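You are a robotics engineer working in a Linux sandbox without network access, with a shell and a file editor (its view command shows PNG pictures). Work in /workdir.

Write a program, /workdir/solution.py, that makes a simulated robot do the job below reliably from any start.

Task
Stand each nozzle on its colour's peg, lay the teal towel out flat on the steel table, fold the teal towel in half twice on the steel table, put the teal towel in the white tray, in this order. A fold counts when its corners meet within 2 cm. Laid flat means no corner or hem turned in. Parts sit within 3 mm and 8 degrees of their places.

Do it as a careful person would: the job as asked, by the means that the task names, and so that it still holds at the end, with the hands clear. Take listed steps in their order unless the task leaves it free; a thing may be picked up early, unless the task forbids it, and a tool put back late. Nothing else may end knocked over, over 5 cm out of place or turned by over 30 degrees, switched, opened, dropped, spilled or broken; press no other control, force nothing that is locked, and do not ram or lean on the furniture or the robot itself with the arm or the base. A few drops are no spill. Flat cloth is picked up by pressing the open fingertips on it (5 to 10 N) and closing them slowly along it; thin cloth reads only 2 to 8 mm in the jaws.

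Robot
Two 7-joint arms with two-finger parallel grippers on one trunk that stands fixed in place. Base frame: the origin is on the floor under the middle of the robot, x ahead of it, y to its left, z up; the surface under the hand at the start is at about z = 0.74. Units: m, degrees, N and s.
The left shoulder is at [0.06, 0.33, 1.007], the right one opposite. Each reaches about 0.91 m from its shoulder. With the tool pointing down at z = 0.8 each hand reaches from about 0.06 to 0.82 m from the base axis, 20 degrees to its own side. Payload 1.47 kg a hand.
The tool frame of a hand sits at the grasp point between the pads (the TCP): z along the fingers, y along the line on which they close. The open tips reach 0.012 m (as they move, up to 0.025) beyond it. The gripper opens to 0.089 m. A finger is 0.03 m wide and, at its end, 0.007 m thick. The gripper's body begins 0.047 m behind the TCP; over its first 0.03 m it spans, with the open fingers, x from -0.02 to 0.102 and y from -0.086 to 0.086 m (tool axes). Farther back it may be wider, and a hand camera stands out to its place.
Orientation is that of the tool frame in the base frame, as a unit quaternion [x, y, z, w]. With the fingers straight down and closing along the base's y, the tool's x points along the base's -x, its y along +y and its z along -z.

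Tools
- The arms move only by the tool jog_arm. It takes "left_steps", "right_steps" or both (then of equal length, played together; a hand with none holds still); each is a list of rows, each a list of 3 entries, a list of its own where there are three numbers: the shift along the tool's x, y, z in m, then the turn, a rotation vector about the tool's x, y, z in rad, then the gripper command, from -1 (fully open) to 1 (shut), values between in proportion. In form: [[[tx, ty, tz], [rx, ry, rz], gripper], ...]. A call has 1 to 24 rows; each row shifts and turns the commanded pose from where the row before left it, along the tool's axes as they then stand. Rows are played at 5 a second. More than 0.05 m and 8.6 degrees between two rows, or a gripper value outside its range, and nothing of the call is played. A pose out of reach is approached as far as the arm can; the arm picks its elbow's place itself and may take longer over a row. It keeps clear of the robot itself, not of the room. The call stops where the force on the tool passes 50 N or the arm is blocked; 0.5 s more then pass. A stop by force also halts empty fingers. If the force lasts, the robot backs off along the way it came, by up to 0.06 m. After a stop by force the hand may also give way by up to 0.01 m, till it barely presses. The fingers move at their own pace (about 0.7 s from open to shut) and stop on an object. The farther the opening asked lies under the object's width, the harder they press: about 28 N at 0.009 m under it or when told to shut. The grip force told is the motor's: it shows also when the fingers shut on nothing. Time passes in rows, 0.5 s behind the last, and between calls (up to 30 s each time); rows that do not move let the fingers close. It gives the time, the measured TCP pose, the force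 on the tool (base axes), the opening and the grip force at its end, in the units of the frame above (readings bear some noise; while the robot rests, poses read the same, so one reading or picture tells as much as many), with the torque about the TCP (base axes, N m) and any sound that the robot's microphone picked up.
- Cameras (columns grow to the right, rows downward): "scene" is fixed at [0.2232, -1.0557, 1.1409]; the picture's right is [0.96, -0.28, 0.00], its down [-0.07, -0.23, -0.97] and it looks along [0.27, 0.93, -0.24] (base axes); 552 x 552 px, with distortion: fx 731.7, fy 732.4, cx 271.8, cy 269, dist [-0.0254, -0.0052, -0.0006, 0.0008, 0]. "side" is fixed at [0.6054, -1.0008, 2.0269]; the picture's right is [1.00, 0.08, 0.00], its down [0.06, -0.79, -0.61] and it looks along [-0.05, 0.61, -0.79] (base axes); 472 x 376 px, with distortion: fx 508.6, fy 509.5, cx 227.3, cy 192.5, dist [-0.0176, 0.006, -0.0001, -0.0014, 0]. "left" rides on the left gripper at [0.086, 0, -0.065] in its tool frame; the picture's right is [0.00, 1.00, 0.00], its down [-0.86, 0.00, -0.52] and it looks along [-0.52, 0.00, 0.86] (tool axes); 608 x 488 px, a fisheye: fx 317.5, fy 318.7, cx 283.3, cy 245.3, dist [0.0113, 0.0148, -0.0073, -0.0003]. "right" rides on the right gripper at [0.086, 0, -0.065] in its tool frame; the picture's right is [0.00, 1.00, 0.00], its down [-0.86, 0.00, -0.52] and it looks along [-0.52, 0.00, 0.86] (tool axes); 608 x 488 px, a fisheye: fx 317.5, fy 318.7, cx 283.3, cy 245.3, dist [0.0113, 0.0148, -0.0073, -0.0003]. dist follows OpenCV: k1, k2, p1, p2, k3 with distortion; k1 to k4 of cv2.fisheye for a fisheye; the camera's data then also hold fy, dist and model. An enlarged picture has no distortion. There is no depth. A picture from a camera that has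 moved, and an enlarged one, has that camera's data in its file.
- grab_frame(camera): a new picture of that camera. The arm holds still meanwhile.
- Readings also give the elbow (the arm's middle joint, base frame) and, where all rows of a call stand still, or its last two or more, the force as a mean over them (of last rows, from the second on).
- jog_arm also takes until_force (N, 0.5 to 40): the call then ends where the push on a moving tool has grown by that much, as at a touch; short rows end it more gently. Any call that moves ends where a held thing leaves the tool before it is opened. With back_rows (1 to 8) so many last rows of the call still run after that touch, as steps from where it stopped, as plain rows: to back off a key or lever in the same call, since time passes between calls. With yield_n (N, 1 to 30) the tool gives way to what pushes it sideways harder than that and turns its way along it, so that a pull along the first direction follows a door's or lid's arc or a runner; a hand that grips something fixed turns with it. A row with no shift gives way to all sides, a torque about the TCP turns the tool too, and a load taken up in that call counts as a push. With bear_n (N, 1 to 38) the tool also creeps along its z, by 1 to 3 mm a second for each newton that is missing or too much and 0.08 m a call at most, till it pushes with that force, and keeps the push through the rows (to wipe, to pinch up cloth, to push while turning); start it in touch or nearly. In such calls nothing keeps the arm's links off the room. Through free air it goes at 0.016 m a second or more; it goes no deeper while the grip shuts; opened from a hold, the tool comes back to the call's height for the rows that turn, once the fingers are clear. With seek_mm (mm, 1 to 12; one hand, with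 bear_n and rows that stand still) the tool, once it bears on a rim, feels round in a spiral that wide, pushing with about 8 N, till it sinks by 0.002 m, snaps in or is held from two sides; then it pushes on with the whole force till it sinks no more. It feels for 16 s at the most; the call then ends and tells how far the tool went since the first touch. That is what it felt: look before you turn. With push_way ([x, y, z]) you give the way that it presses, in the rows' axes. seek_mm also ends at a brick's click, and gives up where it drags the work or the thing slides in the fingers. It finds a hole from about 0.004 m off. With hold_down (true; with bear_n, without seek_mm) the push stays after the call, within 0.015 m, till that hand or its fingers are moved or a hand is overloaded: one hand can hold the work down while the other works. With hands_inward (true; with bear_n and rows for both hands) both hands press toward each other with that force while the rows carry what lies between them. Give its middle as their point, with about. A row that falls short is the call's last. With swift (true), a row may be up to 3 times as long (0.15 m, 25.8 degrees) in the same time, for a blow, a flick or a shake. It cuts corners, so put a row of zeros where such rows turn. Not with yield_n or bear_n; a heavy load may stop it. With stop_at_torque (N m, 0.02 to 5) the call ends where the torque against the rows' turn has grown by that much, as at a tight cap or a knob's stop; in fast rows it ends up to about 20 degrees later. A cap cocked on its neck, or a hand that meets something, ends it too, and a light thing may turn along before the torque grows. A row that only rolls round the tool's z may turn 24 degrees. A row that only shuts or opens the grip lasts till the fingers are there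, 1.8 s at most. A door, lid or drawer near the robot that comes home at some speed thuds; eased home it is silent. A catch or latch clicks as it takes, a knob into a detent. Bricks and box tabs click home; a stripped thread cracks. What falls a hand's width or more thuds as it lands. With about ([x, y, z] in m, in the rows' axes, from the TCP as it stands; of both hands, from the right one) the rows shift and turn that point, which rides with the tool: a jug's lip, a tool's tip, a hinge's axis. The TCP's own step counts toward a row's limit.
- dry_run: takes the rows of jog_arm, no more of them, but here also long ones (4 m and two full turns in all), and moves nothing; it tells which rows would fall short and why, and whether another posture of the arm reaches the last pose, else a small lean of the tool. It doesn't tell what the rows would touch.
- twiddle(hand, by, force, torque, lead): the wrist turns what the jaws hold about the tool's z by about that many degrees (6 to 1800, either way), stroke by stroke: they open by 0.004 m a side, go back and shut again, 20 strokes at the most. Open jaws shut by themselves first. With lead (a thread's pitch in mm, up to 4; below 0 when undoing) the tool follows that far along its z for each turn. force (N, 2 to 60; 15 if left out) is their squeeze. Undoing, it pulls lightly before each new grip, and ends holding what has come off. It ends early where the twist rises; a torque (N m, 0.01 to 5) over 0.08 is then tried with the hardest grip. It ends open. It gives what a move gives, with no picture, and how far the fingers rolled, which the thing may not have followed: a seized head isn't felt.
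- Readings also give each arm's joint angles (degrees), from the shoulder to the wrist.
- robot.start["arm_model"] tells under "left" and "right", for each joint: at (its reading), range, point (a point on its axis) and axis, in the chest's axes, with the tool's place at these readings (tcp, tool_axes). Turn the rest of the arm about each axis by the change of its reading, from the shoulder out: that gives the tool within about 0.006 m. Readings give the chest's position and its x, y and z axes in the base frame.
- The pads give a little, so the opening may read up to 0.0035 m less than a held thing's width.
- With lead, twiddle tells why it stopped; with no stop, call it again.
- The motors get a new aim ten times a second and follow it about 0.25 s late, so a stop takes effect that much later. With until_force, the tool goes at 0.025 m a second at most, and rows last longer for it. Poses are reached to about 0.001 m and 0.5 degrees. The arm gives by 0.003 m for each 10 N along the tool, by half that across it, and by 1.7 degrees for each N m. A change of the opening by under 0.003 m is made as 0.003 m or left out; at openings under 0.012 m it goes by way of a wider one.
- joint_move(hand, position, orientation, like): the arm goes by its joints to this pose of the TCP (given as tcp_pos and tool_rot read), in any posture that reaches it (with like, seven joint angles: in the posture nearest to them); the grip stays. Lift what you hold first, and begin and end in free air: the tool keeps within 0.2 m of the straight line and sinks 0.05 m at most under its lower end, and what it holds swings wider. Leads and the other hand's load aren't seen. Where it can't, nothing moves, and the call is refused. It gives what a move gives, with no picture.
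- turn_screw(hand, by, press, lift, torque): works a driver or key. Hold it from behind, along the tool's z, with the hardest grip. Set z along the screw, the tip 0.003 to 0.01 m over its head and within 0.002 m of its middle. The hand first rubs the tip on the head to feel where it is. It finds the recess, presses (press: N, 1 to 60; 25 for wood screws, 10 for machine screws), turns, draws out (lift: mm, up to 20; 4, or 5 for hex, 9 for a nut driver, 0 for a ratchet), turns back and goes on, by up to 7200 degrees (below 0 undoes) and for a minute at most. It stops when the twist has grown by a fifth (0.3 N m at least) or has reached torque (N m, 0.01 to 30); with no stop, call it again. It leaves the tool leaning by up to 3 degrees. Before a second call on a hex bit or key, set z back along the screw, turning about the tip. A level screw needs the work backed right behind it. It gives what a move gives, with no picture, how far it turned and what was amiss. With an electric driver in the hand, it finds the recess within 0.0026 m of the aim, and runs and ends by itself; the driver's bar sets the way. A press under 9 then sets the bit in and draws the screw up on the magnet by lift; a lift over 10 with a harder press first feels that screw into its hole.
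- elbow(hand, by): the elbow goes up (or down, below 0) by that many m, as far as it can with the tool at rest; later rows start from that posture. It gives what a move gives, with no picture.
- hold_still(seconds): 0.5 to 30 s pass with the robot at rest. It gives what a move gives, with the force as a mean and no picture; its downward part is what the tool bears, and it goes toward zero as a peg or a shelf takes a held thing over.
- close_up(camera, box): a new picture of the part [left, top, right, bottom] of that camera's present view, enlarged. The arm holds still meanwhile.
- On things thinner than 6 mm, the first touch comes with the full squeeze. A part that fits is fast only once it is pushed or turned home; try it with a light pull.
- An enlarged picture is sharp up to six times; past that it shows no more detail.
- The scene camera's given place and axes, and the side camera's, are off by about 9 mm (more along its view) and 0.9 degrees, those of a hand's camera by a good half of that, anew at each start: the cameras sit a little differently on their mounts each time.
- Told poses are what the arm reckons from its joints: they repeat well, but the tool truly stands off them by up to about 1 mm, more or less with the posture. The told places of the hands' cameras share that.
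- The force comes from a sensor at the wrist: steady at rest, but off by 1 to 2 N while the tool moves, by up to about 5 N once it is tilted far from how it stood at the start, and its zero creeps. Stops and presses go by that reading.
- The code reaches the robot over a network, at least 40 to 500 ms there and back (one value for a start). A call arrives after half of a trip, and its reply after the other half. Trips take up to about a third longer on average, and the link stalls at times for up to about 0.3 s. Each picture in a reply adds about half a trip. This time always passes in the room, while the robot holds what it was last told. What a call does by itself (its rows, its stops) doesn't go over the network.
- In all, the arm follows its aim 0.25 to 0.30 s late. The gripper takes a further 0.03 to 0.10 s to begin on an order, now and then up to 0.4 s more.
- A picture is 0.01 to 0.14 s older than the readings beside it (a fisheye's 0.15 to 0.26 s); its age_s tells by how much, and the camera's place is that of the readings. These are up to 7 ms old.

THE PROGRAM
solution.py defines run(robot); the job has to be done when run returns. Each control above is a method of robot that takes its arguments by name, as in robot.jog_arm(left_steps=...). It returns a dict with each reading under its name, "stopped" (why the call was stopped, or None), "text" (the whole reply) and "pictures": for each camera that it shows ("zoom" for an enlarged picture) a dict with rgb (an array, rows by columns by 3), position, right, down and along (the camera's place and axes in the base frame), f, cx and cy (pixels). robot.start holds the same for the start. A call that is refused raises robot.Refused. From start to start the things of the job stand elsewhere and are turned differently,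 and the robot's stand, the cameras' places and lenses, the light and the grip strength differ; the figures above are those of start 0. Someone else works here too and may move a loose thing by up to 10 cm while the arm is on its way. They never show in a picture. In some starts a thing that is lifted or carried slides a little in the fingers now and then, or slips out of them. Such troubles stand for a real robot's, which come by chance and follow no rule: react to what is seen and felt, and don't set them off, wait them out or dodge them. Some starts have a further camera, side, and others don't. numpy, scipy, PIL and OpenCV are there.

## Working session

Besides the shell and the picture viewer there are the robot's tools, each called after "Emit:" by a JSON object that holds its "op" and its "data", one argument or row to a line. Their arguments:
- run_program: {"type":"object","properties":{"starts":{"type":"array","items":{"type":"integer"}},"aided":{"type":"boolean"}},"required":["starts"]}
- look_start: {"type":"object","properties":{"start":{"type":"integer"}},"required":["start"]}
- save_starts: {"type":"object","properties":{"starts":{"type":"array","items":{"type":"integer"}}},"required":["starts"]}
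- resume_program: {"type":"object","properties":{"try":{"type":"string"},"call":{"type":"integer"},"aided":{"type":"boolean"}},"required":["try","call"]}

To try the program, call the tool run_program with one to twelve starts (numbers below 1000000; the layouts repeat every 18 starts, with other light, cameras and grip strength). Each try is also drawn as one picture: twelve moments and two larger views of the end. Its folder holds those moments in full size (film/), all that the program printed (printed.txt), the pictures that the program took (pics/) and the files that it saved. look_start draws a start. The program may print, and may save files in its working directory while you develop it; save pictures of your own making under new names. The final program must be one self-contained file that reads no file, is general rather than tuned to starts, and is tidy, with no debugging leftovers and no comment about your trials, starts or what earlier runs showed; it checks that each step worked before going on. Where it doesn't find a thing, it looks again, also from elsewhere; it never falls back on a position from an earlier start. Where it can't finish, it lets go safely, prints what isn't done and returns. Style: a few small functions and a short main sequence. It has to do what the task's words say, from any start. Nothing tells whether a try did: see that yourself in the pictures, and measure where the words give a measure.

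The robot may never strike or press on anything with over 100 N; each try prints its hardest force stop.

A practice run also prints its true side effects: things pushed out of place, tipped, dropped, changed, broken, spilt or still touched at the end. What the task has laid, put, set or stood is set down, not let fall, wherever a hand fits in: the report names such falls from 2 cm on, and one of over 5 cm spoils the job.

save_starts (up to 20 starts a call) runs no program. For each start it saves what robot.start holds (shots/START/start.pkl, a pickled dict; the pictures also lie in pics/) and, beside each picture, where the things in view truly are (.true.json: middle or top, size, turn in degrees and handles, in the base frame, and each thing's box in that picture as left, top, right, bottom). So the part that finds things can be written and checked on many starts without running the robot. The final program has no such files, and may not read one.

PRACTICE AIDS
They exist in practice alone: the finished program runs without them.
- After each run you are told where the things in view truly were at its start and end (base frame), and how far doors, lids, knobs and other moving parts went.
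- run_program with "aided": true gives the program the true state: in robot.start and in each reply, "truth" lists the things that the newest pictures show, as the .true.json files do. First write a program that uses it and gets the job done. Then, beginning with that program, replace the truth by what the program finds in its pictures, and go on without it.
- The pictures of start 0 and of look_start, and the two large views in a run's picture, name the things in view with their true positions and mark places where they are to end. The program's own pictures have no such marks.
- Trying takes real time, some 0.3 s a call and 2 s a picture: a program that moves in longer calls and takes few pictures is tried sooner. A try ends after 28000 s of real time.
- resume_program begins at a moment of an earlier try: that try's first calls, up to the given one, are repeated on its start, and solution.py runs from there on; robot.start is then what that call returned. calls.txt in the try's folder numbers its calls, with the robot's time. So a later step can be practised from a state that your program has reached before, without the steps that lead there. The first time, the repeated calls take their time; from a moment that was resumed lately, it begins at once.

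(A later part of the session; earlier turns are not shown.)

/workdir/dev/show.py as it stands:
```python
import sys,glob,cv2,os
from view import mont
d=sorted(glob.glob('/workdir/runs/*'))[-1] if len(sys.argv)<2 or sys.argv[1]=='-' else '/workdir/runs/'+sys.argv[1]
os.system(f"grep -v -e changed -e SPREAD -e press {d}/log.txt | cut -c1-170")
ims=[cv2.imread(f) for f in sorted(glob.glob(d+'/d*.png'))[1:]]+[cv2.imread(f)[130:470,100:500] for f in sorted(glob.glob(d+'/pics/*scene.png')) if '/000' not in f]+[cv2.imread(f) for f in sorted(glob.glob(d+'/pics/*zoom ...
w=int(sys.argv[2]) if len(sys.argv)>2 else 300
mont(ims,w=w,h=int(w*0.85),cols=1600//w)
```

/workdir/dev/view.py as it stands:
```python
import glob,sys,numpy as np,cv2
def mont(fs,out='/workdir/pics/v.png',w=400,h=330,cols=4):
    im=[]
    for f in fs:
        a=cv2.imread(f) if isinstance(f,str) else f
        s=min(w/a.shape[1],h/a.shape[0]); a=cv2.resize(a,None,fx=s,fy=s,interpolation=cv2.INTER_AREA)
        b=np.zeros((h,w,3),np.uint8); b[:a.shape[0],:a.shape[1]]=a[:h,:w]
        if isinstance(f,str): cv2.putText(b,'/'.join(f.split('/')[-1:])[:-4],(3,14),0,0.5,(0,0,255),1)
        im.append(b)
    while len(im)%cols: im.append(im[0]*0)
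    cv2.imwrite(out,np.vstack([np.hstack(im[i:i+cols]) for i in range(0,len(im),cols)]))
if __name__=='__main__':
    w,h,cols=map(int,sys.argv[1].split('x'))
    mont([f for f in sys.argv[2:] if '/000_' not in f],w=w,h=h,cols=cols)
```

```bash
cd /workdir/dev && grep -v -e changed /workdir/runs/018_start48/log.txt | cut -c1-220; python3 show.py 018_start48 400 >/dev/null
```

```text
[2 380s] tray 0.0461 [0.562,-0.404] 0. {name:white tray top:[0.564,-0.405,0.744] size:[0.232,0.262] yaw:-90.}
[8 393s]   rim 0.0027 [0.6,0.2,2.0] [-0.0644,0.0]
[12 397s] tray 0.052 [0.564,-0.43] 0. {name:white tray top:[0.565,-0.43,0.744] size:[0.232,0.262] yaw:-90.}
[15 400s] FLAT sides 268 273 | 389 386 | 472 473 z[7, 1, 1, 1] open 0.99 | size [0.394,0.276] fill 0.988 blunt [6,7,7,7] flaws [8,31,14,9]
[15 400s]    corners [[0.41,-0.252,0.747],[0.678,-0.252,0.741],[0.678,0.137,0.741],[0.405,0.134,0.741]]
[15 400s] hem 1 [[2,0.052],[1,0.05]]
[22 414s]   press [[[0.661,0.089,0.761,179.885,0.229,0.114,0.04],5.2],[[0.658,-0.206,0.761,-179.885,0.115,-0.114,0.04],6.5]]
[24 423s]   lifted [0.0027,0.0031]
[28 429s] taut 0.2687 [-0.5,-0.6,0.0] [-0.1,-0.2,-0.1] 0.0027 0.0027
[38 445s] FLAT sides 231 233 | 332 355 | 442 385 z[5, 1, 1, 1] open 0.92 | size [0.388,0.275] fill 0.919 blunt [17,29,23,15] flaws [5,36,16,36]
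[38 445s]    corners [[0.512,-0.275,0.745],[0.741,-0.249,0.741],[0.772,0.082,0.741],[0.539,0.079,0.741]]
[38 445s] hem -1 [[3,0.02],[0,0.025]]
[45 458s]   press [[[0.524,0.092,0.762,134.355,0.061,-0.15,0.04],6.6],[[0.517,-0.252,0.762,-135.801,0.0,0.0,0.04],8.4]]
[47 466s]   lifted [0.,0.0023]
[53 472s] FLAT sides 242 234 | 332 352 | 448 382 z[3, 1, 1, 1] open 0.93 | size [0.385,0.274] fill 0.943 blunt [14,29,22,5] flaws [10,37,37,9]
[53 472s]    corners [[0.504,-0.281,0.743],[0.743,-0.246,0.741],[0.761,0.086,0.741],[0.528,0.07,0.741]]
[53 472s] hem 1 [[2,0.027],[1,0.026]]
[60 486s]   press [[[0.743,0.064,0.764,181.266,9.752,0.337,0.04],4.2],[[0.754,-0.222,0.763,-178.74,1.148,-0.217,0.04],6.]]
[62 494s]   lifted [0.0027,0.0031]
[66 501s] taut 0.2704 [-0.6,-1.6,-0.4] [0.4,0.6,0.1] 0.0027 0.0027
[74 514s] FLAT sides 242 227 | 293 356 | 438 357 z[1, 1, 1, 1] open 0.89 | size [0.385,0.281] fill 0.882 blunt [28,35,45,11] flaws [11,31,27,36]
[74 514s]    corners [[0.496,-0.277,0.741],[0.733,-0.226,0.741],[0.769,0.065,0.741],[0.542,0.076,0.741]]
```

View /workdir/pics/v.png

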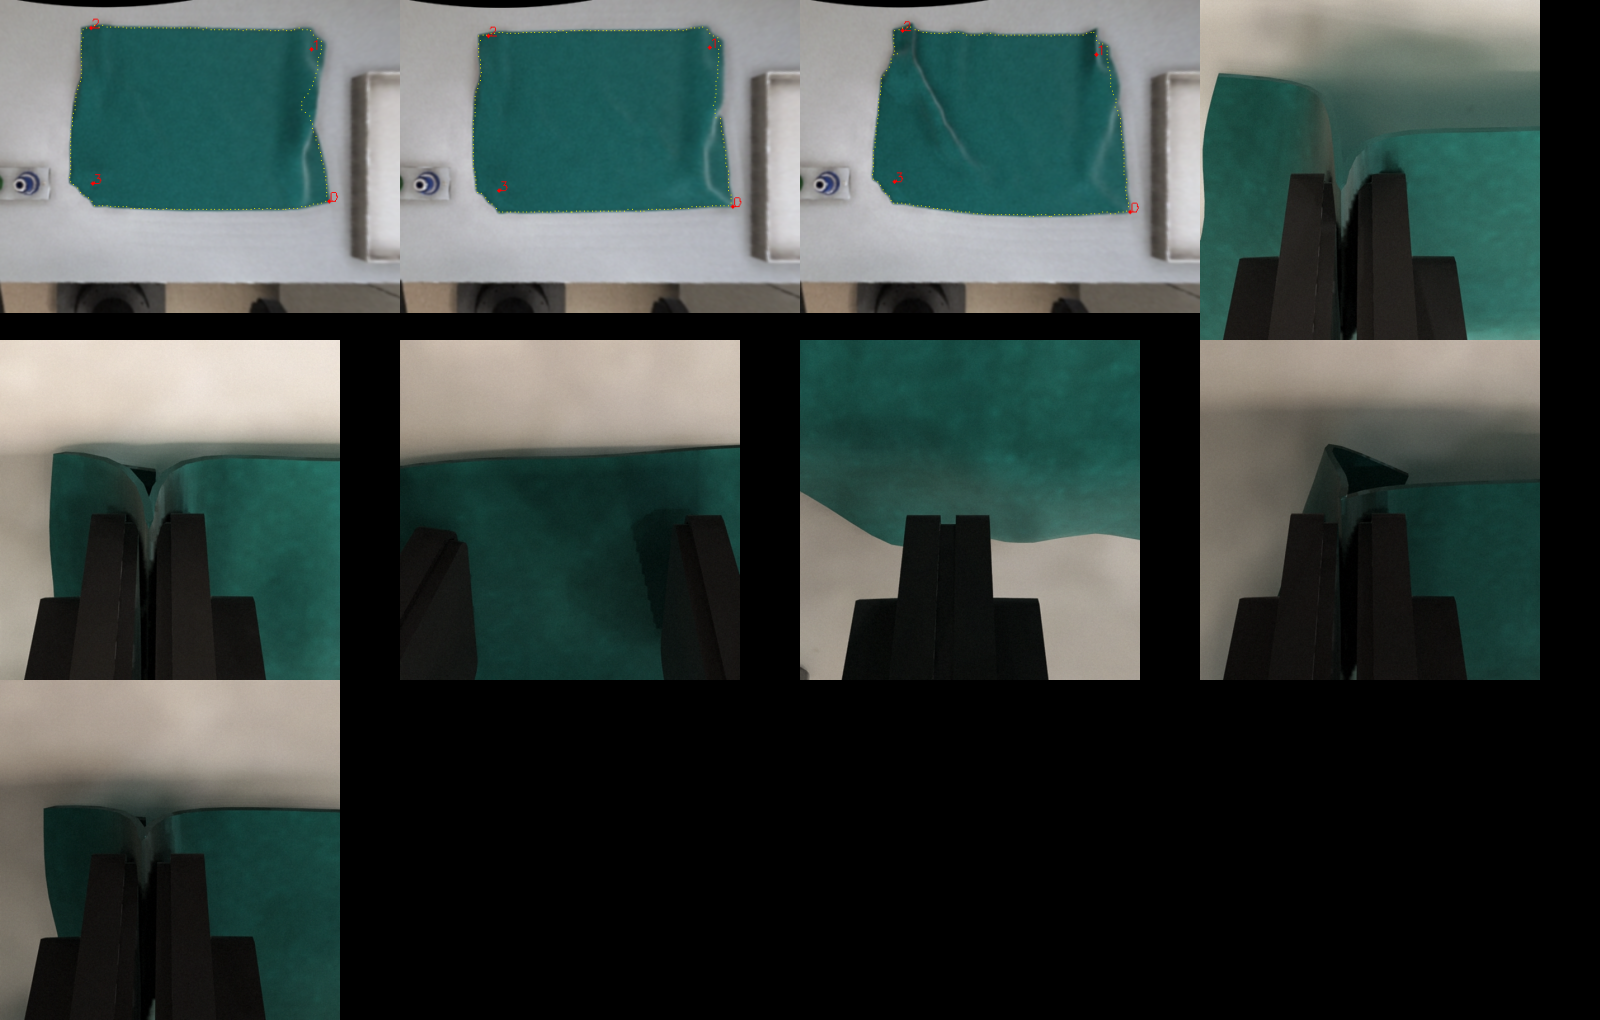

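```bash
cd /workdir/dev && python3 sm.py '011*' v | cut -c1-230; ls old; cat old/p7*.py
```

```text
== 011_start36 wipe
108: 0.34 firstR[1,0.004] w2.3 >L[3,.003] w2.3 T0.444
138: 0.6 firstR[0,0.004] w2.1 >L[2,.062] w2.3 T0.394 >R[0,.005] w2.1 T0.408 >L[2,.004] w2.3 T0.417 >R[0,.004] w2.1 T0.400
213: 0.53 HEM-1 drop [[2,0.019],[0,0.024]] w3.6/2.9 T0.392
232: 0.51 firstL[2,0.021] w3.9 >R[0,.005] w2.1 T0.414 >L[2,.004] w2.1 T0.439
278: 0.59 HEM1 reverse [[3,0.019],[0,0.017]] w2.3/2.3 T0.349
299: 0.87  229 225 | 392 362 | 456 423 z[9,8,1,1] | [0.395,0.25] blunt [2,21,8,12] HEM-1 plain [[2,0.014],[1,0.009]] w6.0/2.3 T0.356
321: 0.86  225 221 | 376 372 | 454 418 z[8,6,1,1] | [0.39,0.254] blunt [6,26,11,8] HEM-1 flip wipe [[2,0.015],[1,0.01]] w2.9/2.9 T0.329
345: 0.87  212 217 | 382 375 | 457 411 z[1,3,12,17] | [0.4,0.254] blunt [23,5,14,15] firstL[2,0.018] w2.9 >R[0,.006] w0.0 >R[0,.066] w2.9 T0.349 >L[2,.006] w2.1 T0.364 >R[0,.003] w0.0 >R[0,.006] w2.3 T0.436
427: 0.59 firstR[1,0.007] w2.1 >L[3,.057] w3.1 T0.393 >R[1,.005] w2.1 T0.395 >L[0,0.102] >L[0,0.113] w2.3 >R[2,.068] >R[2,.067] w2.9
515: 0.24 firstR[0,0.065] w12.0 >L[2,.078] w2.9 T0.324 >R[0,.071] w12.5 T0.301 >L[2,.005] w0.0 >L[2,.004] w0.0 >L[2,.003] w1.6 T0.390 >R[0,.063] w7.5 T0.411
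613: 0.63 HEM-1 plain [[2,0.007],[0,0.077]] w2.9/2.9 T0.384
== 011_start37 wipe
83: 0.26 firstR[1,0.024] w1.9 >LNone >LNone >LNone
109: 0.27 firstR[3,0.004] w2.4 >L[1,.079] w3.1 T0.351 >R[2,.005] >R[2,.005] w4.3 >L[1,.078] w2.4 T0.329 >R[3,.007] w2.9 T0.382
189: 0.54 firstR[2,0.006] w1.9 >L[0,.067] w3.6 T0.387 >R[3,0.104] >R[3,.083] w3.1 >L[1,.058] >L[1,.055] w2.4 >R[3,.014] w2.9 T0.365
270: 0.53 HEM-1 drop [[1,0.071],[3,0.042]] w2.4/0.0
284: 0.54 HEM-1 flip plain [[1,0.072],[3,0.043]] w2.4/3.6 T0.367
303: 0.54 firstR[3,0.012] w4.8 >L[1,.005] w2.4 T0.385 >R[3,.006] w1.9 T0.433
348: 0.58 HEM-1 plain [[1,0.06],[3,0.019]] w13.2/1.9 T0.381
367: 0.58 firstL[0,0.005] w2.4 >R[2,.03] w2.4 T0.434
398: 0.54 firstL[1,0.006] w2.9 >R[3,.078] w3.6 T0.360 >L[0,0.103] w2.4 T0.290 >R[3,.059] w2.4 T0.334 >L[1,.007] >L[1,.007] >L[1,.007]
494: 0.42 firstR[2,0.006] w1.9 >L[1,.055] w3.6 T0.354 >R[3,.033] w2.9 T0.322 >L[0,.024] >L[0,.027] w10.3 >R[2,.088] w3.1 T0.280 MISS568 MISS570
573: 0.54 firstL[0,0.006] w2.4 >R[2,.062] w3.6 T0.384 >L[1,.015] >L[1,.01] w4.3 >RNone >RNone >RNone
== 011_start38 open
82: 0.27 firstR[1,0.022] w3.0 >L[2,.052] w3.3 T0.275 >R[1,.052] >R[1,.053] w3.0 >L[3,.032] w3.0 T0.363 >R[1,.031] w3.3 T0.376
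161: 0.43 HEM1 flip plain [[3,0.003],[0,0.02]] w3.0/1.9 T0.355
180: 0.96  263 233 | 391 348 | 471 415 z[13,1,4,2] | [0.391,0.275] blunt [40,16,3,12] HEM1 reverse [[2,0.018],[1,0.02]] w1.9/2.2 T0.367
204: 0.97  264 248 | 373 380 | 468 442 z[7,1,22,17] | [0.394,0.277] blunt [22,9,7,19] HEM-1 plain [[3,0.01],[0,0.019]] w1.9/2.2 T0.371
226: 0.99  260 250 | 390 360 | 473 433 z[11,1,7,21] | [0.393,0.274] blunt [25,3,7,9] HEM1 flip wipe [[2,0.017],[1,0.019]] w1.5/2.2 T0.375
250: 0.99  261 272 | 380 385 | 475 458 z[1,12,1,1] | [0.394,0.276] blunt [5,10,12,7] firstL[3,0.004] w2.2 >R[1,.014] w1.9 T0.436
280: 0.63 firstR[0,0.005] w1.9 >L[2,.084] w2.2 T0.389 >R[0,.015] >R[0,.015] w2.2 >L[3,.012] >L[3,.007] w3.0 >R[1,.012] w3.0 T0.408
363: 0.56 firstR[0,0.005] w0.0
376: 0.55 firstL[2,0.005] w1.5 >R[0,.099] w10.0 LOST0.44 >L[3,.005] w3.0 T0.366 >R[1,.005] w1.9 T0.420
436: 0.62 HEM1 flip wipe [[2,0.018],[1,0.019]] w1.9/0.0
450: 0.64 HEM-1 drop [[3,0.016],[0,0.039]] w3.0/4.1 T0.392
== 011_start39 open
80: 0.29 firstR[1,0.004] w1.9 >L[3,.03] w2.5 T0.416 >R[1,.003] w1.9 T0.414 >L[0,.007] >L[3,.005] w2.5 >R[1,.018] >R[1,.017] >R[1,.019]
178: 0.52 firstL[3,0.061] w2.5 >RNone >RNone >RNone
205: 0.31 firstL[3,0.004] w3.7 >R[1,.003] w1.9 T0.406 >L[3,.033] w8.1 T0.431
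252: 0.61 HEM-1 flip plain [[3,0.071],[1,0.021]] w4.3/1.9 T0.405
271: 0.53 HEM-1 reverse [[3,0.024],[0,0.019]] w2.5/1.9 T0.368
293: 0.92  256 251 | 358 354 | 458 415 z[1,11,5,1] | [0.382,0.285] blunt [28,5,23,25] HEM-1 plain [[3,0.01],[0,0.019]] w2.8/1.9 T0.339
315: 0.9  238 259 | 364 352 | 452 419 z[1,11,2,1] | [0.378,0.284] blunt [33,4,25,27] HEM1 flip wipe [[2,0.02],[1,0.015]] w1.9/2.5 T0.363
340: 0.93  254 263 | 370 353 | 454 434 z[4,5,1,6] | [0.384,0.287] blunt [23,22,28,19] HEM-1 drop [[2,0.02],[1,0.016]] w2.5/1.9 T0.344
362: 0.92  258 259 | 358 361 | 448 438 z[1,1,1,9] | [0.376,0.283] blunt [21,15,21,19] HEM1 flip plain [[3,0.017],[0,0.02]] w2.5/1.9 T0.352
384: 0.84  244 256 | 352 313 | 413 418 z[10,8,2,11] | [0.371,0.275] blunt [25,16,42,29] firstR[0,0.003] w1.9 >L[2,.006] >L[2,.005] >L[2,.005]
435: 0.34 firstR[0,0.03] w2.8 >L[2,.007] w2.5 T0.341 >RNone >RNone >RNone
== 011_start41 open
80: 0.29 firstR[1,0.005] w2.3 >L[3,.002] w2.3 T0.438
110: 0.66 firstR[0,0.005] w2.0 >L[2,.098] w2.3 T0.385 >R[0,.034] w2.3 T0.348 >L[2,.005] w0.0 >L[2,.048] w2.3 T0.362 >R[0,.006] w2.0 T0.408
198: 0.56 firstL[2,0.078] w2.3 >R[1,.01] w3.6 T0.305 >L[3,0.119] w7.6 T0.354 >R[1,.01] w2.6 T0.299 >L[3,.062] w3.6 T0.290
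274: 0.44 firstL[2,0.005] w0.7
287: 0.46 firstR[0,0.005] w2.0 >L[2,.003] w2.3 T0.444
317: 0.58 firstL[3,0.005] w2.3 >R[1,.043] w2.3 T0.403 >L[3,.003] w2.3 T0.404 >R[1,.046] w2.3 T0.407 >L[3,.006] w2.3 T0.401
393: 0.55 HEM-1 drop [[3,0.038],[1,0.002]] w2.6/3.3 T0.393
412: 0.56 HEM1 flip plain [[3,0.023],[0,0.02]] w2.3/2.0 T0.336
431: 0.9  238 222 | 347 339 | 449 373 z[22,18,16,28] | [0.389,0.273] blunt [52,11,16,37] HEM-1 reverse [[3,0.021],[0,0.012]] w2.6/2.3 T0.353
455: 0.95  242 254 | 348 368 | 466 402 z[18,17,13,20] | [0.393,0.274] blunt [21,8,6,42] HEM-1 plain [[3,0.012],[0,0.014]] w2.3/2.0 T0.339
477: 0.95  239 259 | 352 364 | 465 404 z[19,18,5,23] | [0.392,0.274] blunt [18,4,12,40] w2.6/2.0
495:FOLD1 0.53  75 13 | 346 371 | 376 344 z[1,8,1,11] | [0.392,0.152] blunt [15,22,6,13] w2.6
512:FOLD2 0.28  80 11 | 47 60 | 54 55 z[2,6,1,3] | [0.214,0.15] blunt [48,10,7,12] w3.6
541:END 0.29  82 13 | 49 55 | 50 58 z[6,10,5,8] | [0.213,0.158] blunt [16,8,8,13]
== 011_start42 wipe
80: 0.31 firstR[1,0.005] w2.3 >L[2,.016] >L[2,.022] w11.2 >R[1,.011] w3.6 T0.378 >L[3,.007] w2.0 T0.396 >R[1,.012] w2.0 T0.403
158: 0.55 HEM1 flip plain [[3,0.015],[0,0.019]] w2.0/2.0 T0.355
177: 0.99  261 268 | 387 381 | 463 469 z[7,14,9,1] | [0.394,0.274] blunt [6,9,12,9] HEM1 reverse [[2,0.018],[1,0.014]] w2.0/2.3 T0.354
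201: 0.98  260 264 | 371 389 | 463 460 z[6,10,17,1] | [0.394,0.276] blunt [11,10,10,18] HEM-1 plain [[3,0.021],[0,0.017]] w2.3/2.0 T0.356
223: 0.99  251 266 | 379 366 | 449 456 z[24,11,16,1] | [0.39,0.276] blunt [14,8,17,13] HEM1 flip wipe [[2,0.016],[1,0.015]] w2.0/2.3 T0.356
247: 1.0  268 269 | 385 383 | 476 461 z[1,14,10,17] | [0.394,0.276] blunt [3,13,9,7] HEM-1 drop [[2,0.018],[1,0.014]] w1.6/2.0 T0.360
269: 0.98  269 266 | 376 383 | 473 455 z[1,10,1,17] | [0.394,0.276] blunt [7,15,16,9] HEM1 flip plain [[3,0.014],[0,0.019]] w2.0/2.0 T0.358
291: 0.97  251 273 | 383 373 | 460 459 z[1,8,1,4] | [0.392,0.274] blunt [6,4,18,21] HEM1 reverse [[2,0.019],[1,0.017]] w2.0/2.3 T0.356
315: 0.98  259 267 | 369 387 | 466 455 z[1,4,1,2] | [0.392,0.275] blunt [9,11,10,23] HEM-1 plain [[3,0.02],[0,0.018]] w2.3/1.6 T0.358
337: 0.97  229 266 | 380 376 | 452 452 z[1,10,1,1] | [0.393,0.275] blunt [18,7,22,17] HEM1 flip wipe [[2,0.019],[1,0.015]] w2.0/2.3 T0.353
361: 0.99  265 258 | 369 385 | 459 459 z[15,10,16,15] | [0.394,0.276] blunt [16,13,12,9] w2.0/2.0
381:FOLD1 0.39  37 58 | 353 391 | 366 381 z[1,6,43,1] | [0.391,0.109] blunt [16,9,2,8] w3.6
400:FOLD2 0.2  59 42 | 67 27 | 51 48 z[26,1,12,1] | [0.207,0.108] blunt [19,9,9,6] w13.1
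429:END 0.21  46 27 | 43 77 | 63 40 z[42,5,31,5] | [0.212,0.11] blunt [12,16,9,11]
== 011_start43 wipe
79: 0.31 firstL[0,0.041] w3.6 >R[2,.006] >R[2,.005] w2.4 >L[0,.007] w0.0 >L[0,.005] w2.0 T0.322 >R[2,.004] w7.6 T0.439
153: 0.61 HEM1 flip wipe [[1,0.019],[2,0.019]] w2.0/2.0 T0.357
174: 0.97  264 273 | 382 387 | 480 458 z[4,12,1,1] | [0.395,0.274] blunt [15,8,3,12] HEM1 drop [[0,0.02],[3,0.018]] w0.0/2.4
190: 0.97  259 267 | 379 380 | 475 448 z[1,12,1,7] | [0.394,0.276] blunt [15,12,3,19] HEM-1 flip plain [[1,0.016],[2,0.019]] w2.4/1.5 LOST0.32
217: 0.44 firstL[1,0.065] w3.2 >R[3,.03] >R[3,.034] w2.8 >L[1,.051] w2.8 T0.359 >R[3,.003] w2.4 T0.393 >L[1,.037] w3.2 T0.368
296: 0.55 HEM1 plain [[0,0.019],[3,0.019]] w2.4/2.4 T0.341
315: 0.95  220 248 | 346 348 | 462 370 z[1,1,7,1] | [0.388,0.276] blunt [62,14,6,36] firstR[2,0.002] w1.5 >L[0,.005] w2.0 T0.469
346: 0.6 firstL[0,0.045] w2.8 >R[2,.004] w0.0 >R[2,.002] w0.0 >R[2,.004] w0.0
403: 0.3 firstL[0,0.005] w2.0 >R[2,.004] w2.0 T0.435
434: 0.54 firstL[1,0.004] w2.0 >R[3,.024] w2.8 T0.415 >L[1,.009] w2.4 T0.394 >R[3,.002] w3.2 T0.432
495: 0.58 HEM1 plain [[1,0.01],[2,0.018]] w2.4/2.0 T0.338
== 011_start45 open
113: 0.28 firstR[1,0.004] w2.0 >L[3,.003] w2.5 T0.444
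143: 0.62 firstR[0,0.002] w2.0 >L[2,.003] w2.5 T0.395 >R[0,.009] w2.5 T0.379 >L[2,.003] w0.0 >L[2,.007] w3.1 T0.414 >R[0,.005] w2.0 T0.424
229: 0.55 HEM-1 plain [[2,0.029],[0,0.023]] w9.5/2.5 T0.462
248: 0.57 firstR[0,0.037] w3.1 >L[2,.002] w2.0 T0.398 >R[0,.003] w2.0 T0.451
293: 0.59 firstR[0,0.026] w2.0 >L[2,.011] w3.1 T0.415 >R[0,.005] w2.0 T0.425
339: 0.55 firstR[1,0.012] w2.5 >L[2,.05] w3.1 T0.335 >R[1,.031] w2.5 T0.305 >L[3,0.108] w2.5 T0.295 >R[1,0.1] w3.1 T0.274
414: 0.44 firstL[2,0.003] w2.5 >R[0,.024] w3.1 T0.403 >L[2,.007] w2.5 T0.407 >R[0,.004] w2.0 T0.447
474: 0.56 firstL[3,0.004] w2.5 >R[1,.003] w2.5 T0.432
504: 0.62 HEM1 flip wipe [[3,0.017],[0,0.017]] w2.8/2.0 T0.344
525: 0.97  251 245 | 360 372 | 461 421 z[1,12,1,18] | [0.393,0.276] blunt [19,20,4,23] firstR[0,0.005] w2.0 >L[2,.004] w2.5 T0.440
556: 0.59 firstR[0,0.003] w2.0 >L[2,.002] w0.0 >L[2,.002] w1.7 T0.451
== 011_start46 open
78: 0.32 firstR[1,0.006] w2.0 >L[3,.004] w2.3 T0.450
108: 0.62 firstR[0,0.005] w2.0 >L[2,.004] w2.0 T0.459
139: 0.59 firstR[0,0.031] w2.3 >L[2,.002] w2.0 T0.421
170: 0.58 firstL[2,0.003] w2.0 >R[0,.004] w2.0 T0.448
202: 0.57 firstR[0,0.005] w0.0
215: 0.57 firstL[3,0.016] w2.3 >R[1,.004] w2.9 T0.412 >L[3,.004] w2.3 T0.427
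260: 0.62 firstR[0,0.006] w2.0 >L[2,.04] w2.3 T0.409 >R[0,.006] w2.0 T0.411 >L[2,.004] w2.3 T0.433
320: 0.56 firstR[1,0.005] w2.3 >L[3,.009] w2.9 T0.408 >R[1,.005] w2.3 T0.415 >L[3,.027] w2.3 T0.420
380: 0.49 HEM1 drop [[2,0.02],[1,0.018]] w2.0/2.0 T0.345
399: 0.97  260 267 | 372 381 | 469 449 z[6,7,1,14] | [0.389,0.276] blunt [12,6,13,20] firstL[2,0.004] w2.0 >R[0,.006] w1.6 T0.461
429: 0.58 HEM1 reverse [[2,0.017],[1,0.019]] w2.0/2.3 T0.345
== 011_start48 open
80: 0.37 firstR[1,0.005] w2.0 >L[3,.004] w2.3 T0.450
110: 0.61 HEM1 plain [[3,0.017],[0,0.017]] w4.3/2.0 T0.328
129: 0.97  262 259 | 389 367 | 462 456 z[11,1,1,1] | [0.393,0.274] blunt [6,21,12,16] HEM-1 flip wipe [[2,0.02],[1,0.018]] w2.0/2.3 T0.350
153: 0.99  260 266 | 371 381 | 466 452 z[1,14,8,13] | [0.394,0.276] blunt [12,10,9,12] HEM-1 drop [[3,0.015],[0,0.022]] w2.0/2.7 T0.357
175: 0.99  260 264 | 381 376 | 474 447 z[1,15,4,17] | [0.394,0.274] blunt [16,7,4,16] HEM1 flip plain [[2,0.016],[1,0.009]] w1.6/2.0 T0.396
197: 1.0  265 267 | 380 388 | 476 458 z[4,1,1,1] | [0.395,0.277] blunt [6,9,19,5] HEM1 reverse [[3,0.018],[0,0.017]] w2.3/2.0 T0.356
221: 0.99  268 273 | 389 386 | 472 473 z[7,1,1,1] | [0.394,0.276] blunt [4,7,9,7] w2.0/2.0
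239:FOLD1 0.54  25 21 | 367 386 | 383 371 z[2,12,14,2] | [0.398,0.146] blunt [4,11,3,17] w5.5
256:FOLD2 0.28  34 18 | 28 42 | 50 31 z[36,29,8,1] | [0.209,0.155] blunt [7,33,3,18] w2.0
285:END 0.26  95 103 | 70 58 | 124 110 z[5,5,12,5] | [0.238,0.16] blunt [50,62,42,14]
== 011_start49 open
80: 0.32 firstR[1,0.004] w2.4 >L[3,.031] w3.2 T0.364 >R[1,.063] w3.6 T0.303 >L[3,.075] w7.2 T0.309 >R[1,.068] w3.6 T0.320
155: 0.55 HEM-1 drop [[3,0.039],[1,0.03]] w2.8/4.0 T0.349
174: 0.48 firstR[0,0.033] w2.0 >L[2,.031] w2.8 T0.399 >R[0,.005] w2.0 T0.439
220: 0.54 HEM1 reverse [[2,0.02],[1,0.017]] w1.6/2.4 T0.346
241: 0.84  211 254 | 376 337 | 439 411 z[1,14,2,1] | [0.388,0.245] blunt [27,5,21,15] HEM1 plain [[2,0.018],[1,0.014]] w2.0/2.8 T0.350
263: 0.9  228 254 | 367 362 | 434 439 z[16,11,2,1] | [0.383,0.272] blunt [17,14,44,18] firstR[1,0.002] w2.8 >L[3,.006] w2.4 T0.425
295: 0.58 firstL[2,0.003] w2.0 >R[0,.072] w1.6 T0.396 >L[2,.047] w2.0 T0.385 >R[0,.06] w2.8 T0.354 >L[2,.049] w2.0 T0.360
372: 0.48 firstL[2,0.005] w2.0 >R[0,.046] w2.4 T0.379 >L[2,.007] w2.4 T0.378 >R[0,.005] w3.2 T0.408 >L[2,.005] w2.0 T0.412
447: 0.52 HEM-1 reverse [[2,0.019],[0,0.015]] w2.0/4.4 T0.405
468: 0.53 firstR[1,0.006] w2.8 >L[3,.055] w3.2 T0.368 >R[0,.07] w3.2 T0.260 >L[2,.009] >L[2,.009] w2.0 >R[0,.053] w4.0 T0.291 MISS542 MISS544
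547: 0.29 firstR[1,0.028] w2.0 >L[3,.008] w2.0 T0.290 >R[1,.015] >R[1,.01] w2.8 >L[3,.044] w0.0 >L[3,.044] w0.0 >L[3,.044] w2.0 T0.383 >R[0,.059] >RNone >RNone
== 011_start53 wipe
79: 0.25 firstL[3,0.076] w2.3 >R[1,.056] >R[0,.044] w2.7 >L[2,.014] w2.7 T0.326 >R[0,.066] w2.3 T0.326 >L[2,.047] w1.7 T0.355
157: 0.61 HEM1 plain [[2,0.019],[1,0.02]] w2.1/2.1 T0.356
176: 1.0  264 271 | 366 395 | 470 460 z[3,1,10,2] | [0.392,0.275] blunt [7,10,7,21] HEM-1 flip wipe [[3,0.02],[0,0.02]] w2.3/2.1 T0.346
200: 0.98  261 247 | 377 359 | 468 425 z[14,14,1,18] | [0.394,0.274] blunt [10,34,14,6] HEM-1 drop [[2,0.021],[1,0.014]] w0.0/2.7
216: 0.99  262 243 | 380 363 | 469 427 z[12,10,1,18] | [0.394,0.272] blunt [11,32,16,4] firstL[2,0.006] w0.8
232: 0.45 firstR[0,0.003] w2.1 >L[2,.055] w2.7 T0.406 >R[0,.005] w1.7 T0.413 >L[2,.004] w2.7 T0.440
292: 0.53 firstL[2,0.003] w2.7 >R[0,.006] w2.3 T0.416 >L[2,.005] w2.1 T0.417 >R[0,.005] w2.1 T0.419 >L[2,.004] w0.0 >L[2,.005] w2.7 T0.404
379: 0.54 HEM-1 flip wipe [[2,0.047],[0,0.022]] w2.1/2.7 T0.404
400: 0.56 firstL[2,0.003] w2.1 >R[0,.007] w3.2 T0.456
430: 0.51 firstR[0,0.022] w2.1 >L[2,.003] w2.1 T0.438
461: 0.6 HEM1 reverse [[3,0.019],[0,0.01]] w2.3/2.1 T0.341
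p0_head.py
p1_view.py
p2_rig.py
p3_survey.py
p4_nozzles.py
p5_see.py
p6_010.py
p6_cloth.py
p7_010.py
p7_spread.py
p8_010.py
p8_fold.py
# ---------------------------------------------------------------- spreading the towel

def can_pinch(bench, tray, hand, place):
    return (place[0] > bench.front + 0.01 and np.linalg.norm(reaching_lean(hand, (*place, TOUCH_Z))) < 22
            and abs(tray.outside(place)) > 0.02 and distance(list(bench.pegs.values()), place).min() > 0.05)


def firm_grip(hand, tip):
    return Grip(tip.place + 0.015 * tip.inward, bearing(tip.inward), 50 * SIDE[hand], 0.04)


def take_first_tip(rig, bench, tray, towel, misses):
    """Pinch what looks most like a corner, or else the cloth's middle; gives the hand that holds it."""
    depth = ndimage.distance_transform_edt(towel.mask * (GRID[..., 0] > bench.front))
    middle = Tip(GRID[np.unravel_index(depth.argmax(), depth.shape)], heading(90), 60)
    options = [(tip.flaw + 30 * distance(tip.place, SHOULDER[hand][:2]) + 25 * sum(distance(m, tip.place) < 0.03 for m in misses),
                hand, tip) for tip in [*towel.tips(), middle] for hand in HANDS if can_pinch(bench, tray, hand, tip.place)]
    if not options:
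        raise Unfinished("no part of the towel is within reach")
    _, hand, tip = min(options, key=lambda option: option[0])
    note("first", hand, tip)  #D
    park(rig, bench, OTHER[hand])
    if pinch(rig, towel, {hand: firm_grip(hand, tip)}):
        return hand
    misses.append(tip.place)
    return None


def take_next_tip(rig, bench, tray, hand, toward):
    """While the other hand holds on, pinch the corner on the table that lies farthest toward a direction."""
    for _ in range(3):
        rig.go(hand, (bench.front + 0.04, bench.middle + 0.06 * SIDE[hand], 1.02), yaw=180 * SIDE[hand], lean=(18, 0),
               gap=OPEN, swift=True)
        towel = Towel([rig.look(hand)])
        tips = [tip for tip in towel.tips() if can_pinch(bench, tray, hand, tip.place) and tip.flaw < 45
                and distance(tip.place, rig.place(OTHER[hand])[:2]) > 0.19 and abs(tip.place[1] - bench.middle) < 0.2
                and tip.place[0] < bench.front + 0.25]
        if not tips:
            plan_image("none", towel, bench)  #D
            return False
        tip = max(tips, key=lambda tip: tip.place @ toward - 0.002 * tip.flaw)
        plan_image("next", towel, bench, [tip.place])  #D
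        note("next", hand, tip, true_index(tip.place))  #D
        if pinch(rig, towel, {hand: firm_grip(hand, tip)}):
            return True
    return False


def stretch(rig, bench):
    """Lift the towel by both pinches and draw it taut; gives their distance, or None if one let it slip."""
    span = max(span_of(rig) - 0.04, 0.19)
    low = min(HANDS, key=lambda hand: rig.aim[hand][2])
    rig.go(low, z=TOUCH_Z + 0.08)
    if carry(rig, bench, span, [(0.12, 0.39)]) and carry(rig, bench, 0.48, [(0.12, 0.39)], until_force=2):
        note("taut", span_of(rig), rig.force("left"), rig.force("right"), rig.width("left"), rig.width("right"))  #D
        return span_of(rig)
    note("LOST in stretch", span_of(rig), rig.width("left"), rig.width("right"))  #D
    return None


def open_out(rig, bench, tray, anchor):
    """Work from corner to corner (trailing one, then its neighbours) until the hands hold a long side."""
    trailing = True
    for _ in range(6):
        if not holds(rig, anchor):
            break
        hand, side = OTHER[anchor], SIDE[anchor]
        if trailing:
            trail(rig, bench, anchor)
        if not take_next_tip(rig, bench, tray, hand, np.array([0, -side] if trailing else [-0.3, side])):
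            if trailing:
                break
            trailing = True
            continue
        span = stretch(rig, bench)
        if span:
            hang = np.interp(span, [WIDTH, LENGTH - 0.03, LENGTH + 0.06], [LENGTH, WIDTH + 0.01, 0.24])
            laid = min(hang - 0.05, 0.2)
            carry(rig, bench, span - 0.025, [(0.04, hang + 0.02), (0.06 + laid, hang - laid)], step=0.035)
        if not (holds(rig, hand) and holds(rig, anchor)):
            anchor, trailing = hand if holds(rig, hand) else anchor, True
            continue
        if not trailing and abs(span - LENGTH + 0.015) < 0.03:
            let_go(rig, HANDS)
            return
        let_go(rig, [anchor])
        anchor, trailing = hand, False
        rig.move({anchor: [rig.reaching(anchor, (bench.front + 0.25, bench.middle - 0.26 * side, max(rig.aim[anchor][2], 0.87)),
                                        yaw=-220 * side)]})
    set_down(rig, bench)


def free_long_side(bench, tray, towel):
    """Two clean corners with a whole long hem between them, as {hand: tip}; None if there are none."""
    options = []
    for left, right in itertools.permutations(towel.tips(), 2):
        hem = left.place - right.place
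        inward = unit(left.inward + right.inward)
        line = np.linspace(left.place, right.place, 20)[2:-2]
        if (abs(np.linalg.norm(hem) - LENGTH + 0.01) < 0.025 and abs(bearing(hem) - 90) < 40
                and max(left.flaw, right.flaw) < 30 and abs(inward @ unit(hem)) < 0.4
                and towel.covers(line + 0.025 * inward).all() and not towel.covers(line - 0.02 * inward).any()
                and can_pinch(bench, tray, "left", left.place) and can_pinch(bench, tray, "right", right.place)):
            options.append((left.flaw + right.flaw - 4 * inward[0], {"left": left, "right": right}))
    return min(options, key=lambda option: option[0])[1] if options else None


def lay_by_hem(rig, bench, towel, tips):
    """Lift the towel by two neighbouring corners and lay it down again, the same side up, the far hem trailing."""
    gap, inset = VARIANT["lay"]  #D
    ZOOM[0] = "left"  #D
    grips = {hand: Grip(tip.place + inset * tip.inward, bearing(tip.inward), 45 * SIDE[hand], gap) for hand, tip in tips.items()}
    if not pinch(rig, towel, grips):
        ZOOM[0] = False  #D
        return
    span = LENGTH - 2 * 0.7 * (inset + 0.005)
    near, far = 0.02, 0.02 + WIDTH
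    if tips["left"].inward[0] + tips["right"].inward[0] > 0:
        stations = [(far + 0.02, WIDTH + 0.03), (near + 0.04, 0.03), (near + 0.01, 0.005)]
    else:
        stations = [(near + 0.01, WIDTH + 0.03), (far - 0.04, 0.03), (far - 0.01, 0.005)]
    if carry(rig, bench, span, [(0.15, 0.2), stations[0]]) and carry(rig, bench, span, stations[1:], step=0.03):
        zoom(HANDS)  #D
        let_go(rig, HANDS)
    else:
        set_down(rig, bench)
    ZOOM[0] = False  #D


def lies_flat(towel):
    return (np.abs(towel.size - [LENGTH, WIDTH]).max() < 0.014 and max(towel.bluntness()) < 0.012
            and towel.area > 0.95 * towel.size.prod())


def spread(rig, bench):
    misses = []
    for _ in range(10):
        views = look_down(rig, bench)
        towel, tray = Towel(views), Tray(views[1])
        report("spread", towel, bench)  #D
        if towel.area < 0.005:
            raise Unfinished("the towel was not found on the table")
        if lies_flat(towel):
            return towel
        if tips := free_long_side(bench, tray, towel):
            lay_by_hem(rig, bench, towel, tips)
        elif anchor := take_first_tip(rig, bench, tray, towel, misses):
            open_out(rig, bench, tray, anchor)
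    raise Unfinished("the towel could not be laid flat")


# ---------------------------------------------------------------- spreading the towel

LAYING = np.array([(-0.01, 0.26), (0.08, 0.22), (0.27, 0.035), (0.30, 0.005)])     # (from the front edge, height)


def tip_grip(hand, tip):
    return corner_grip(tip.place, tip.inward, 50 * SIDE[hand])


def take_first_tip(rig, bench, tray, towel, misses):
    """Pinch what looks most like a corner, or else the cloth's middle; gives the hand that holds it."""
    depth = ndimage.distance_transform_edt(towel.mask * (GRID[..., 0] > bench.front))
    middle = Tip(GRID[np.unravel_index(depth.argmax(), depth.shape)], heading(90), 60)
    options = [(tip.flaw + 30 * distance(tip.place, SHOULDER[hand][:2]) + 25 * sum(distance(m, tip.place) < 0.03 for m in misses),
                hand, tip) for tip in [*towel.tips(), middle] for hand in HANDS if can_pinch(bench, tray, hand, tip_grip(hand, tip))]
    if not options:
        raise Unfinished("no part of the towel is within reach")
    _, hand, tip = min(options, key=lambda option: option[0])
    note("first", hand, tip, true_index(tip.place))  #D
    park(rig, bench, OTHER[hand])
    if pinch(rig, towel, {hand: tip_grip(hand, tip)}):
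        return hand
    misses.append(tip.place)
    return None


def take_trailing_tip(rig, bench, tray, hand):
    """Pinch the corner that trails behind the other hand, which lets go first if it is in the way."""
    anchor = OTHER[hand]
    for _ in range(3):
        rig.go(hand, (bench.front + 0.05, bench.middle + 0.12 * SIDE[hand], 1.02), yaw=180 * SIDE[hand], lean=(20, 0),
               gap=OPEN, swift=True)
        towel = Towel([rig.look(hand)])
        tips = [tip for tip in towel.tips() if can_pinch(bench, tray, hand, tip_grip(hand, tip))
                and SIDE[hand] * (tip.place[1] - bench.middle) > -0.13]
        tip = max(tips, key=lambda tip: SIDE[hand] * tip.place[1] - 0.0007 * tip.flaw, default=None)
        plan_image("next", towel, bench, [tip.place] if tip else [])  #D
        note("next", hand, tip, tip and true_index(tip.place))  #D
        if holds(rig, anchor) and (tip is None or distance(tip.place, rig.place(anchor)[:2]) < 0.2):
            put_down(rig, bench, anchor)
        elif tip and pinch(rig, towel, {hand: tip_grip(hand, tip)}):
            return True
    return False


def stretch(rig, bench, yaws):
    """Lift the towel by both pinches and draw it taut; gives their distance, or None if one let it slip."""
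    span = max(span_of(rig) - 0.04, 0.19)
    rig.move({hand: [rig.pose(hand, z=max(rig.aim[hand][2], TOUCH_Z + 0.08))] for hand in HANDS})
    if carry(rig, bench, span, [(0.13, 0.33)], yaws) and carry(rig, bench, 0.48, [(0.13, 0.33)], until_force=2):
        note("taut", span_of(rig), rig.force("left"), rig.force("right"), rig.width("left"), rig.width("right"))  #D
        return span_of(rig)
    note("LOST in stretch", span_of(rig), rig.width("left"), rig.width("right"))  #D
    return None


def lay(rig, bench, span, way=1, release="plain"):
    """Lay the hanging towel down, the hands moving away from the robot (`way` 1) or toward it (-1)."""
    stations = LAYING.copy() if way > 0 else LAYING * [-1, 1] + [0.345, 0]
    if release == "drop": stations[-1] += [-0.01 * way, 0.02]  #D
    if not (carry(rig, bench, span, stations[:1]) and carry(rig, bench, span, stations[1:], step=0.03)):
        return set_down(rig, bench)
    outward = {hand: unit([way, SIDE[hand]]) for hand in HANDS}
    zoom(HANDS)  #D
    if release == "reverse":  #D
        rig.move({hand: [rig.pose(hand, z=TOUCH_Z - 0.002)] for hand in HANDS})  #D
        rig.move({hand: [rig.pose(hand, rig.aim[hand][:2] + k * 0.017 * outward[hand], gap=k * 0.034) for k in (0.33, 0.66, 1)] for hand in HANDS})  #D
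    if release == "wipe":  #D
        rig.move({hand: [rig.pose(hand, gap=0.014)] for hand in HANDS})  #D
        rig.move({hand: [rig.pose(hand, rig.aim[hand][:2] + 0.03 * outward[hand])] for hand in HANDS}, step=0.01)  #D
        return let_go(rig, HANDS, 0.014)  #D
    let_go(rig, HANDS)


def lay_by_diagonal(rig, bench, tray, anchor):
    """Go hand over hand to the trailing corner until two opposite corners are held; laid so, a long hem lies free."""
    for attempt in range(4):
        hand = OTHER[anchor]
        trail(rig, bench, anchor)
        if not (holds(rig, anchor) and take_trailing_tip(rig, bench, tray, hand)):
            break
        span = holds(rig, anchor) and stretch(rig, bench, {hand: 200 * SIDE[hand] for hand in HANDS})
        if span and (span > 0.42 or attempt == 3):
            return lay(rig, bench, span - 0.035)
        anchor = hand if holds(rig, hand) else anchor
        if not holds(rig, anchor):
            break
    set_down(rig, bench)


def free_hems(bench, tray, towel):
    """Pairs of tips with what may be a whole long hem between them, as (flaw, {hand: grip}, side of the cloth)."""
    found = []
    for left, right in itertools.permutations(towel.tips(), 2):
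        hem = left.place - right.place
        normal = heading(bearing(hem) - 90)
        way = np.sign(normal @ (left.inward + right.inward))
        line = np.linspace(left.place, right.place, 20)[2:-2]
        grips = {hand: corner_grip(tip.place, tip.inward, 45 * SIDE[hand]) for hand, tip in zip(HANDS, (left, right))}
        if (abs(np.linalg.norm(hem) - LENGTH + 0.01) < 0.035 and abs(bearing(hem) - 90) < 50
                and min(left.flaw, right.flaw) < 30 and towel.covers(line + 0.025 * way * normal).mean() > 0.85
                and towel.covers(line - 0.02 * way * normal).mean() < 0.35
                and all(can_pinch(bench, tray, hand, grip) for hand, grip in grips.items())):
            found.append((2 * min(left.flaw, right.flaw) + 0.3 * max(left.flaw, right.flaw), grips, way))
    return found


def lay_by_hem(rig, bench, towel, grips, way, flip=False, release="plain"):
    """Lift the towel by the ends of a long hem and lay it down again with the other hem trailing."""
    if flip:  #D
        grips = {hand: grip._replace(camera=(225 if way > 0 else -45) * SIDE[hand]) for hand, grip in grips.items()}  #D
    note("hem", way, flip, release, [true_index(g.place) for g in grips.values()])  #D
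    if not pinch(rig, towel, grips):
        return
    yaws = {}
    for hand, grip in grips.items():
        yaw = rig.aim[hand][3]
        closing = grip.closing + wrapped(yaw - 90 - grip.closing, 180)
        yaws[hand] = yaw + wrapped(bearing(np.array([way, SIDE[hand] * (1 if flip else -1)])) - closing)
        yaws[hand] = SIDE[hand] * np.clip(SIDE[hand] * yaws[hand], 30, 305)
    if span := stretch(rig, bench, yaws):
        lay(rig, bench, span - 0.018, way if flip else -way, release)
    else:
        set_down(rig, bench)


def lies_flat(towel):
    return (np.abs(towel.size - [LENGTH, WIDTH]).max() < 0.014 and max(towel.bluntness()) < 0.012
            and towel.area > 0.95 * towel.size.prod())


def spread(rig, bench):
    misses, held, stalls, area = [], 1, 0, 0
    plan = list(VARIANT["plan"])  #D
    for count in range(11):
        views = look_down(rig, bench)
        towel, tray = Towel(views), Tray(views[1])
        report("spread", towel, bench)  #D
        if towel.area < 0.005:
            raise Unfinished("the towel was not found on the table")
        if lies_flat(towel) and count > 4 or count == 10 and towel.area > 0.085:  #D
            return towel
        stalls = stalls + 1 if towel.area < min(area + 0.005, 0.75 * LENGTH * WIDTH) else 0
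        area = towel.area
        hems = free_hems(bench, tray, towel)
        if hems and stalls < 2:
            _, grips, way = min(hems, key=lambda hem: hem[0] + 25 * (hem[2] == -held))
            flip, release = plan[count % len(plan)]  #D
            ZOOM[0] = "left" if area > 0.08 else False  #D
            lay_by_hem(rig, bench, towel, grips, way, flip, release)
            ZOOM[0] = False  #D
            held = way if flip else -way
        elif anchor := take_first_tip(rig, bench, tray, towel, misses):
            lay_by_diagonal(rig, bench, tray, anchor)
            held, stalls, area = 1, 0, 0
    raise Unfinished("the towel could not be laid flat")
```

```bash
cd /workdir/runs/018_start48 && sed -n 13,38p trace.txt | sed 's/ e\[[^]]*\] q\[[^]]*\]//g' | cut -c1-260
```

```text
13 jog_arm t=400.2 w=29 {left_steps:6 right_steps:6 swift:True} l:[0.4973,0.0704,1.0497] F[-0.3,0.9,-1.4] g0.0889/0.0 r:[0.4972,-0.2287,1.0499] F[-0.3,-1.6,-0.4] g0.0885/0.0
14 grab_frame t=400.2 w=31 {camera:left}  T[[0.41,-0.252,0.747],[0.678,-0.252,0.741],[0.678,0.137,0.741],[0.405,0.134,0.741]] 0.99
15 grab_frame t=400.2 w=34 {camera:right}  T[[0.41,-0.252,0.747],[0.678,-0.252,0.741],[0.678,0.137,0.741],[0.405,0.134,0.741]] 0.99
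16 jog_arm t=404.9 w=37 {left_steps:6 right_steps:6 swift:True} l:[0.6601,0.0876,0.8566] F[-0.4,0.0,-0.2] g0.0402/0.0 r:[0.6584,-0.2062,0.8567] F[-0.4,-1.4,-0.2] g0.0406/0.0
17 grab_frame t=404.9 w=40 {camera:left}  T[[0.41,-0.252,0.747],[0.678,-0.252,0.741],[0.678,0.137,0.741],[0.405,0.134,0.741]] 0.99
18 grab_frame t=404.9 w=42 {camera:right}  T[[0.41,-0.252,0.747],[0.678,-0.252,0.741],[0.678,0.137,0.741],[0.405,0.134,0.741]] 0.99
19 jog_arm t=408.2 w=44 {left_steps:2 right_steps:2} l:[0.6603,0.0891,0.7959] F[-0.3,0.2,0.1] g0.0402/0.1 r:[0.658,-0.2062,0.7953] F[0.0,-1.6,0.2] g0.0406/0.1
20 jog_arm t=410.6 w=46 {left_steps:1 until_force:4} l:[0.6606,0.0887,0.7658] F[0.0,0.0,0.8] g0.0402/0.5 STOP stopped in row 1 (left hand): the force on the tool changed by as much as was asked; the commanded pose now lies on the row's line, as far along as th
21 jog_arm t=413.0 w=52 {right_steps:1 until_force:4} r:[0.6584,-0.2059,0.7659] F[0.1,-1.2,1.0] g0.0406/0.2 STOP stopped in row 1 (right hand): the force on the tool changed by as much as was asked; the commanded pose now lies on the row's line, as far along a
22 jog_arm t=414.0 w=54 {left_steps:1 right_steps:1} l:[0.6617,0.0881,0.7655] F[-1.1,0.8,5.2] g0.0406/0.5 r:[0.6597,-0.2056,0.7655] F[-1.1,-1.6,6.5] g0.0406/0.7
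23 jog_arm t=421.8 w=74 {left_steps:4 right_steps:4} l:[0.6596,0.0793,0.7663] F[0.1,-8.4,3.9] g0.0027/12.2 r:[0.6589,-0.1961,0.7664] F[0.4,8.2,6.3] g0.0031/10.0
24 jog_arm t=423.0 w=78 {left_steps:2 right_steps:2} l:[0.6578,0.0795,0.7823] F[-0.1,-10.3,-0.7] g0.0027/12.3 r:[0.6564,-0.1966,0.7809] F[-0.1,8.9,-0.1] g0.0031/10.9
25 close_up t=423.0 w=80 {camera:left box:[213,210,353,350]} 
26 jog_arm t=424.5 w=84 {left_steps:2 right_steps:2} l:[0.6584,0.0794,0.8454] F[-0.6,-9.7,-0.7] g0.0027/11.6 r:[0.6567,-0.1967,0.8432] F[-0.2,8.7,-0.6] g0.0031/10.6
27 jog_arm t=427.5 w=93 {left_steps:7 right_steps:7} l:[0.5473,0.0394,1.0944] F[-0.6,-0.2,0.0] g0.0027/11.4 r:[0.5478,-0.197,1.0938] F[-0.3,-1.4,-0.5] g0.0027/9.5
28 jog_arm t=429.3 w=97 {left_steps:3 right_steps:3 until_force:2} l:[0.5469,0.056,1.0941] F[-0.5,-0.6,0.0] g0.0027/11.4 r:[0.5486,-0.2127,1.0937] F[-0.1,-0.2,-0.1] g0.0027/9.0 STOP stopped in row 1 (right hand): the force on the tool changed by as much as was
29 jog_arm t=431.1 w=102 {left_steps:4 right_steps:4} l:[0.4035,0.0476,1.025] F[-0.4,0.0,0.0] g0.0027/11.5 r:[0.4015,-0.2049,1.0254] F[0.1,-1.4,-0.4] g0.0027/9.6
30 jog_arm t=436.1 w=120 {left_steps:16 right_steps:16} l:[0.7479,0.0469,0.7699] F[-0.5,0.3,-0.5] g0.0027/11.1 r:[0.7458,-0.2056,0.7699] F[-0.2,-1.8,-0.3] g0.0027/9.8
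31 close_up t=436.1 w=122 {camera:left box:[213,210,353,350]} 
32 jog_arm t=438.0 w=127 {left_steps:4 right_steps:4} l:[0.7488,0.0747,0.7661] F[-0.2,-0.1,2.5] g0.0406/0.1 r:[0.7458,-0.233,0.7659] F[0.4,-0.6,3.8] g0.0406/0.1
33 close_up t=438.0 w=129 {camera:left box:[213,210,353,350]} 
34 jog_arm t=439.3 w=132 {left_steps:1 right_steps:1} l:[0.7486,0.075,0.7661] F[-0.2,-0.4,2.5] g0.0406/0.1 r:[0.7458,-0.233,0.7658] F[0.4,-0.7,3.8] g0.0406/0.1
35 jog_arm t=441.4 w=137 {left_steps:3 right_steps:3} l:[0.7477,0.076,0.8552] F[-0.2,0.6,-0.6] g0.0398/0.2 r:[0.7455,-0.2344,0.8541] F[-0.5,-1.5,0.0] g0.0402/0.1
36 jog_arm t=444.6 w=141 {left_steps:8 right_steps:8 swift:True} l:[0.4991,0.0719,1.0498] F[-0.4,0.6,-1.0] g0.0889/0.1 r:[0.4967,-0.2302,1.0501] F[0.0,-1.6,-0.2] g0.0889/0.1
37 grab_frame t=444.6 w=144 {camera:left}  T[[0.512,-0.275,0.745],[0.741,-0.249,0.741],[0.772,0.082,0.741],[0.539,0.079,0.741]] 0.92
38 grab_frame t=444.6 w=146 {camera:right}  T[[0.512,-0.275,0.745],[0.741,-0.249,0.741],[0.772,0.082,0.741],[0.539,0.079,0.741]] 0.92
```

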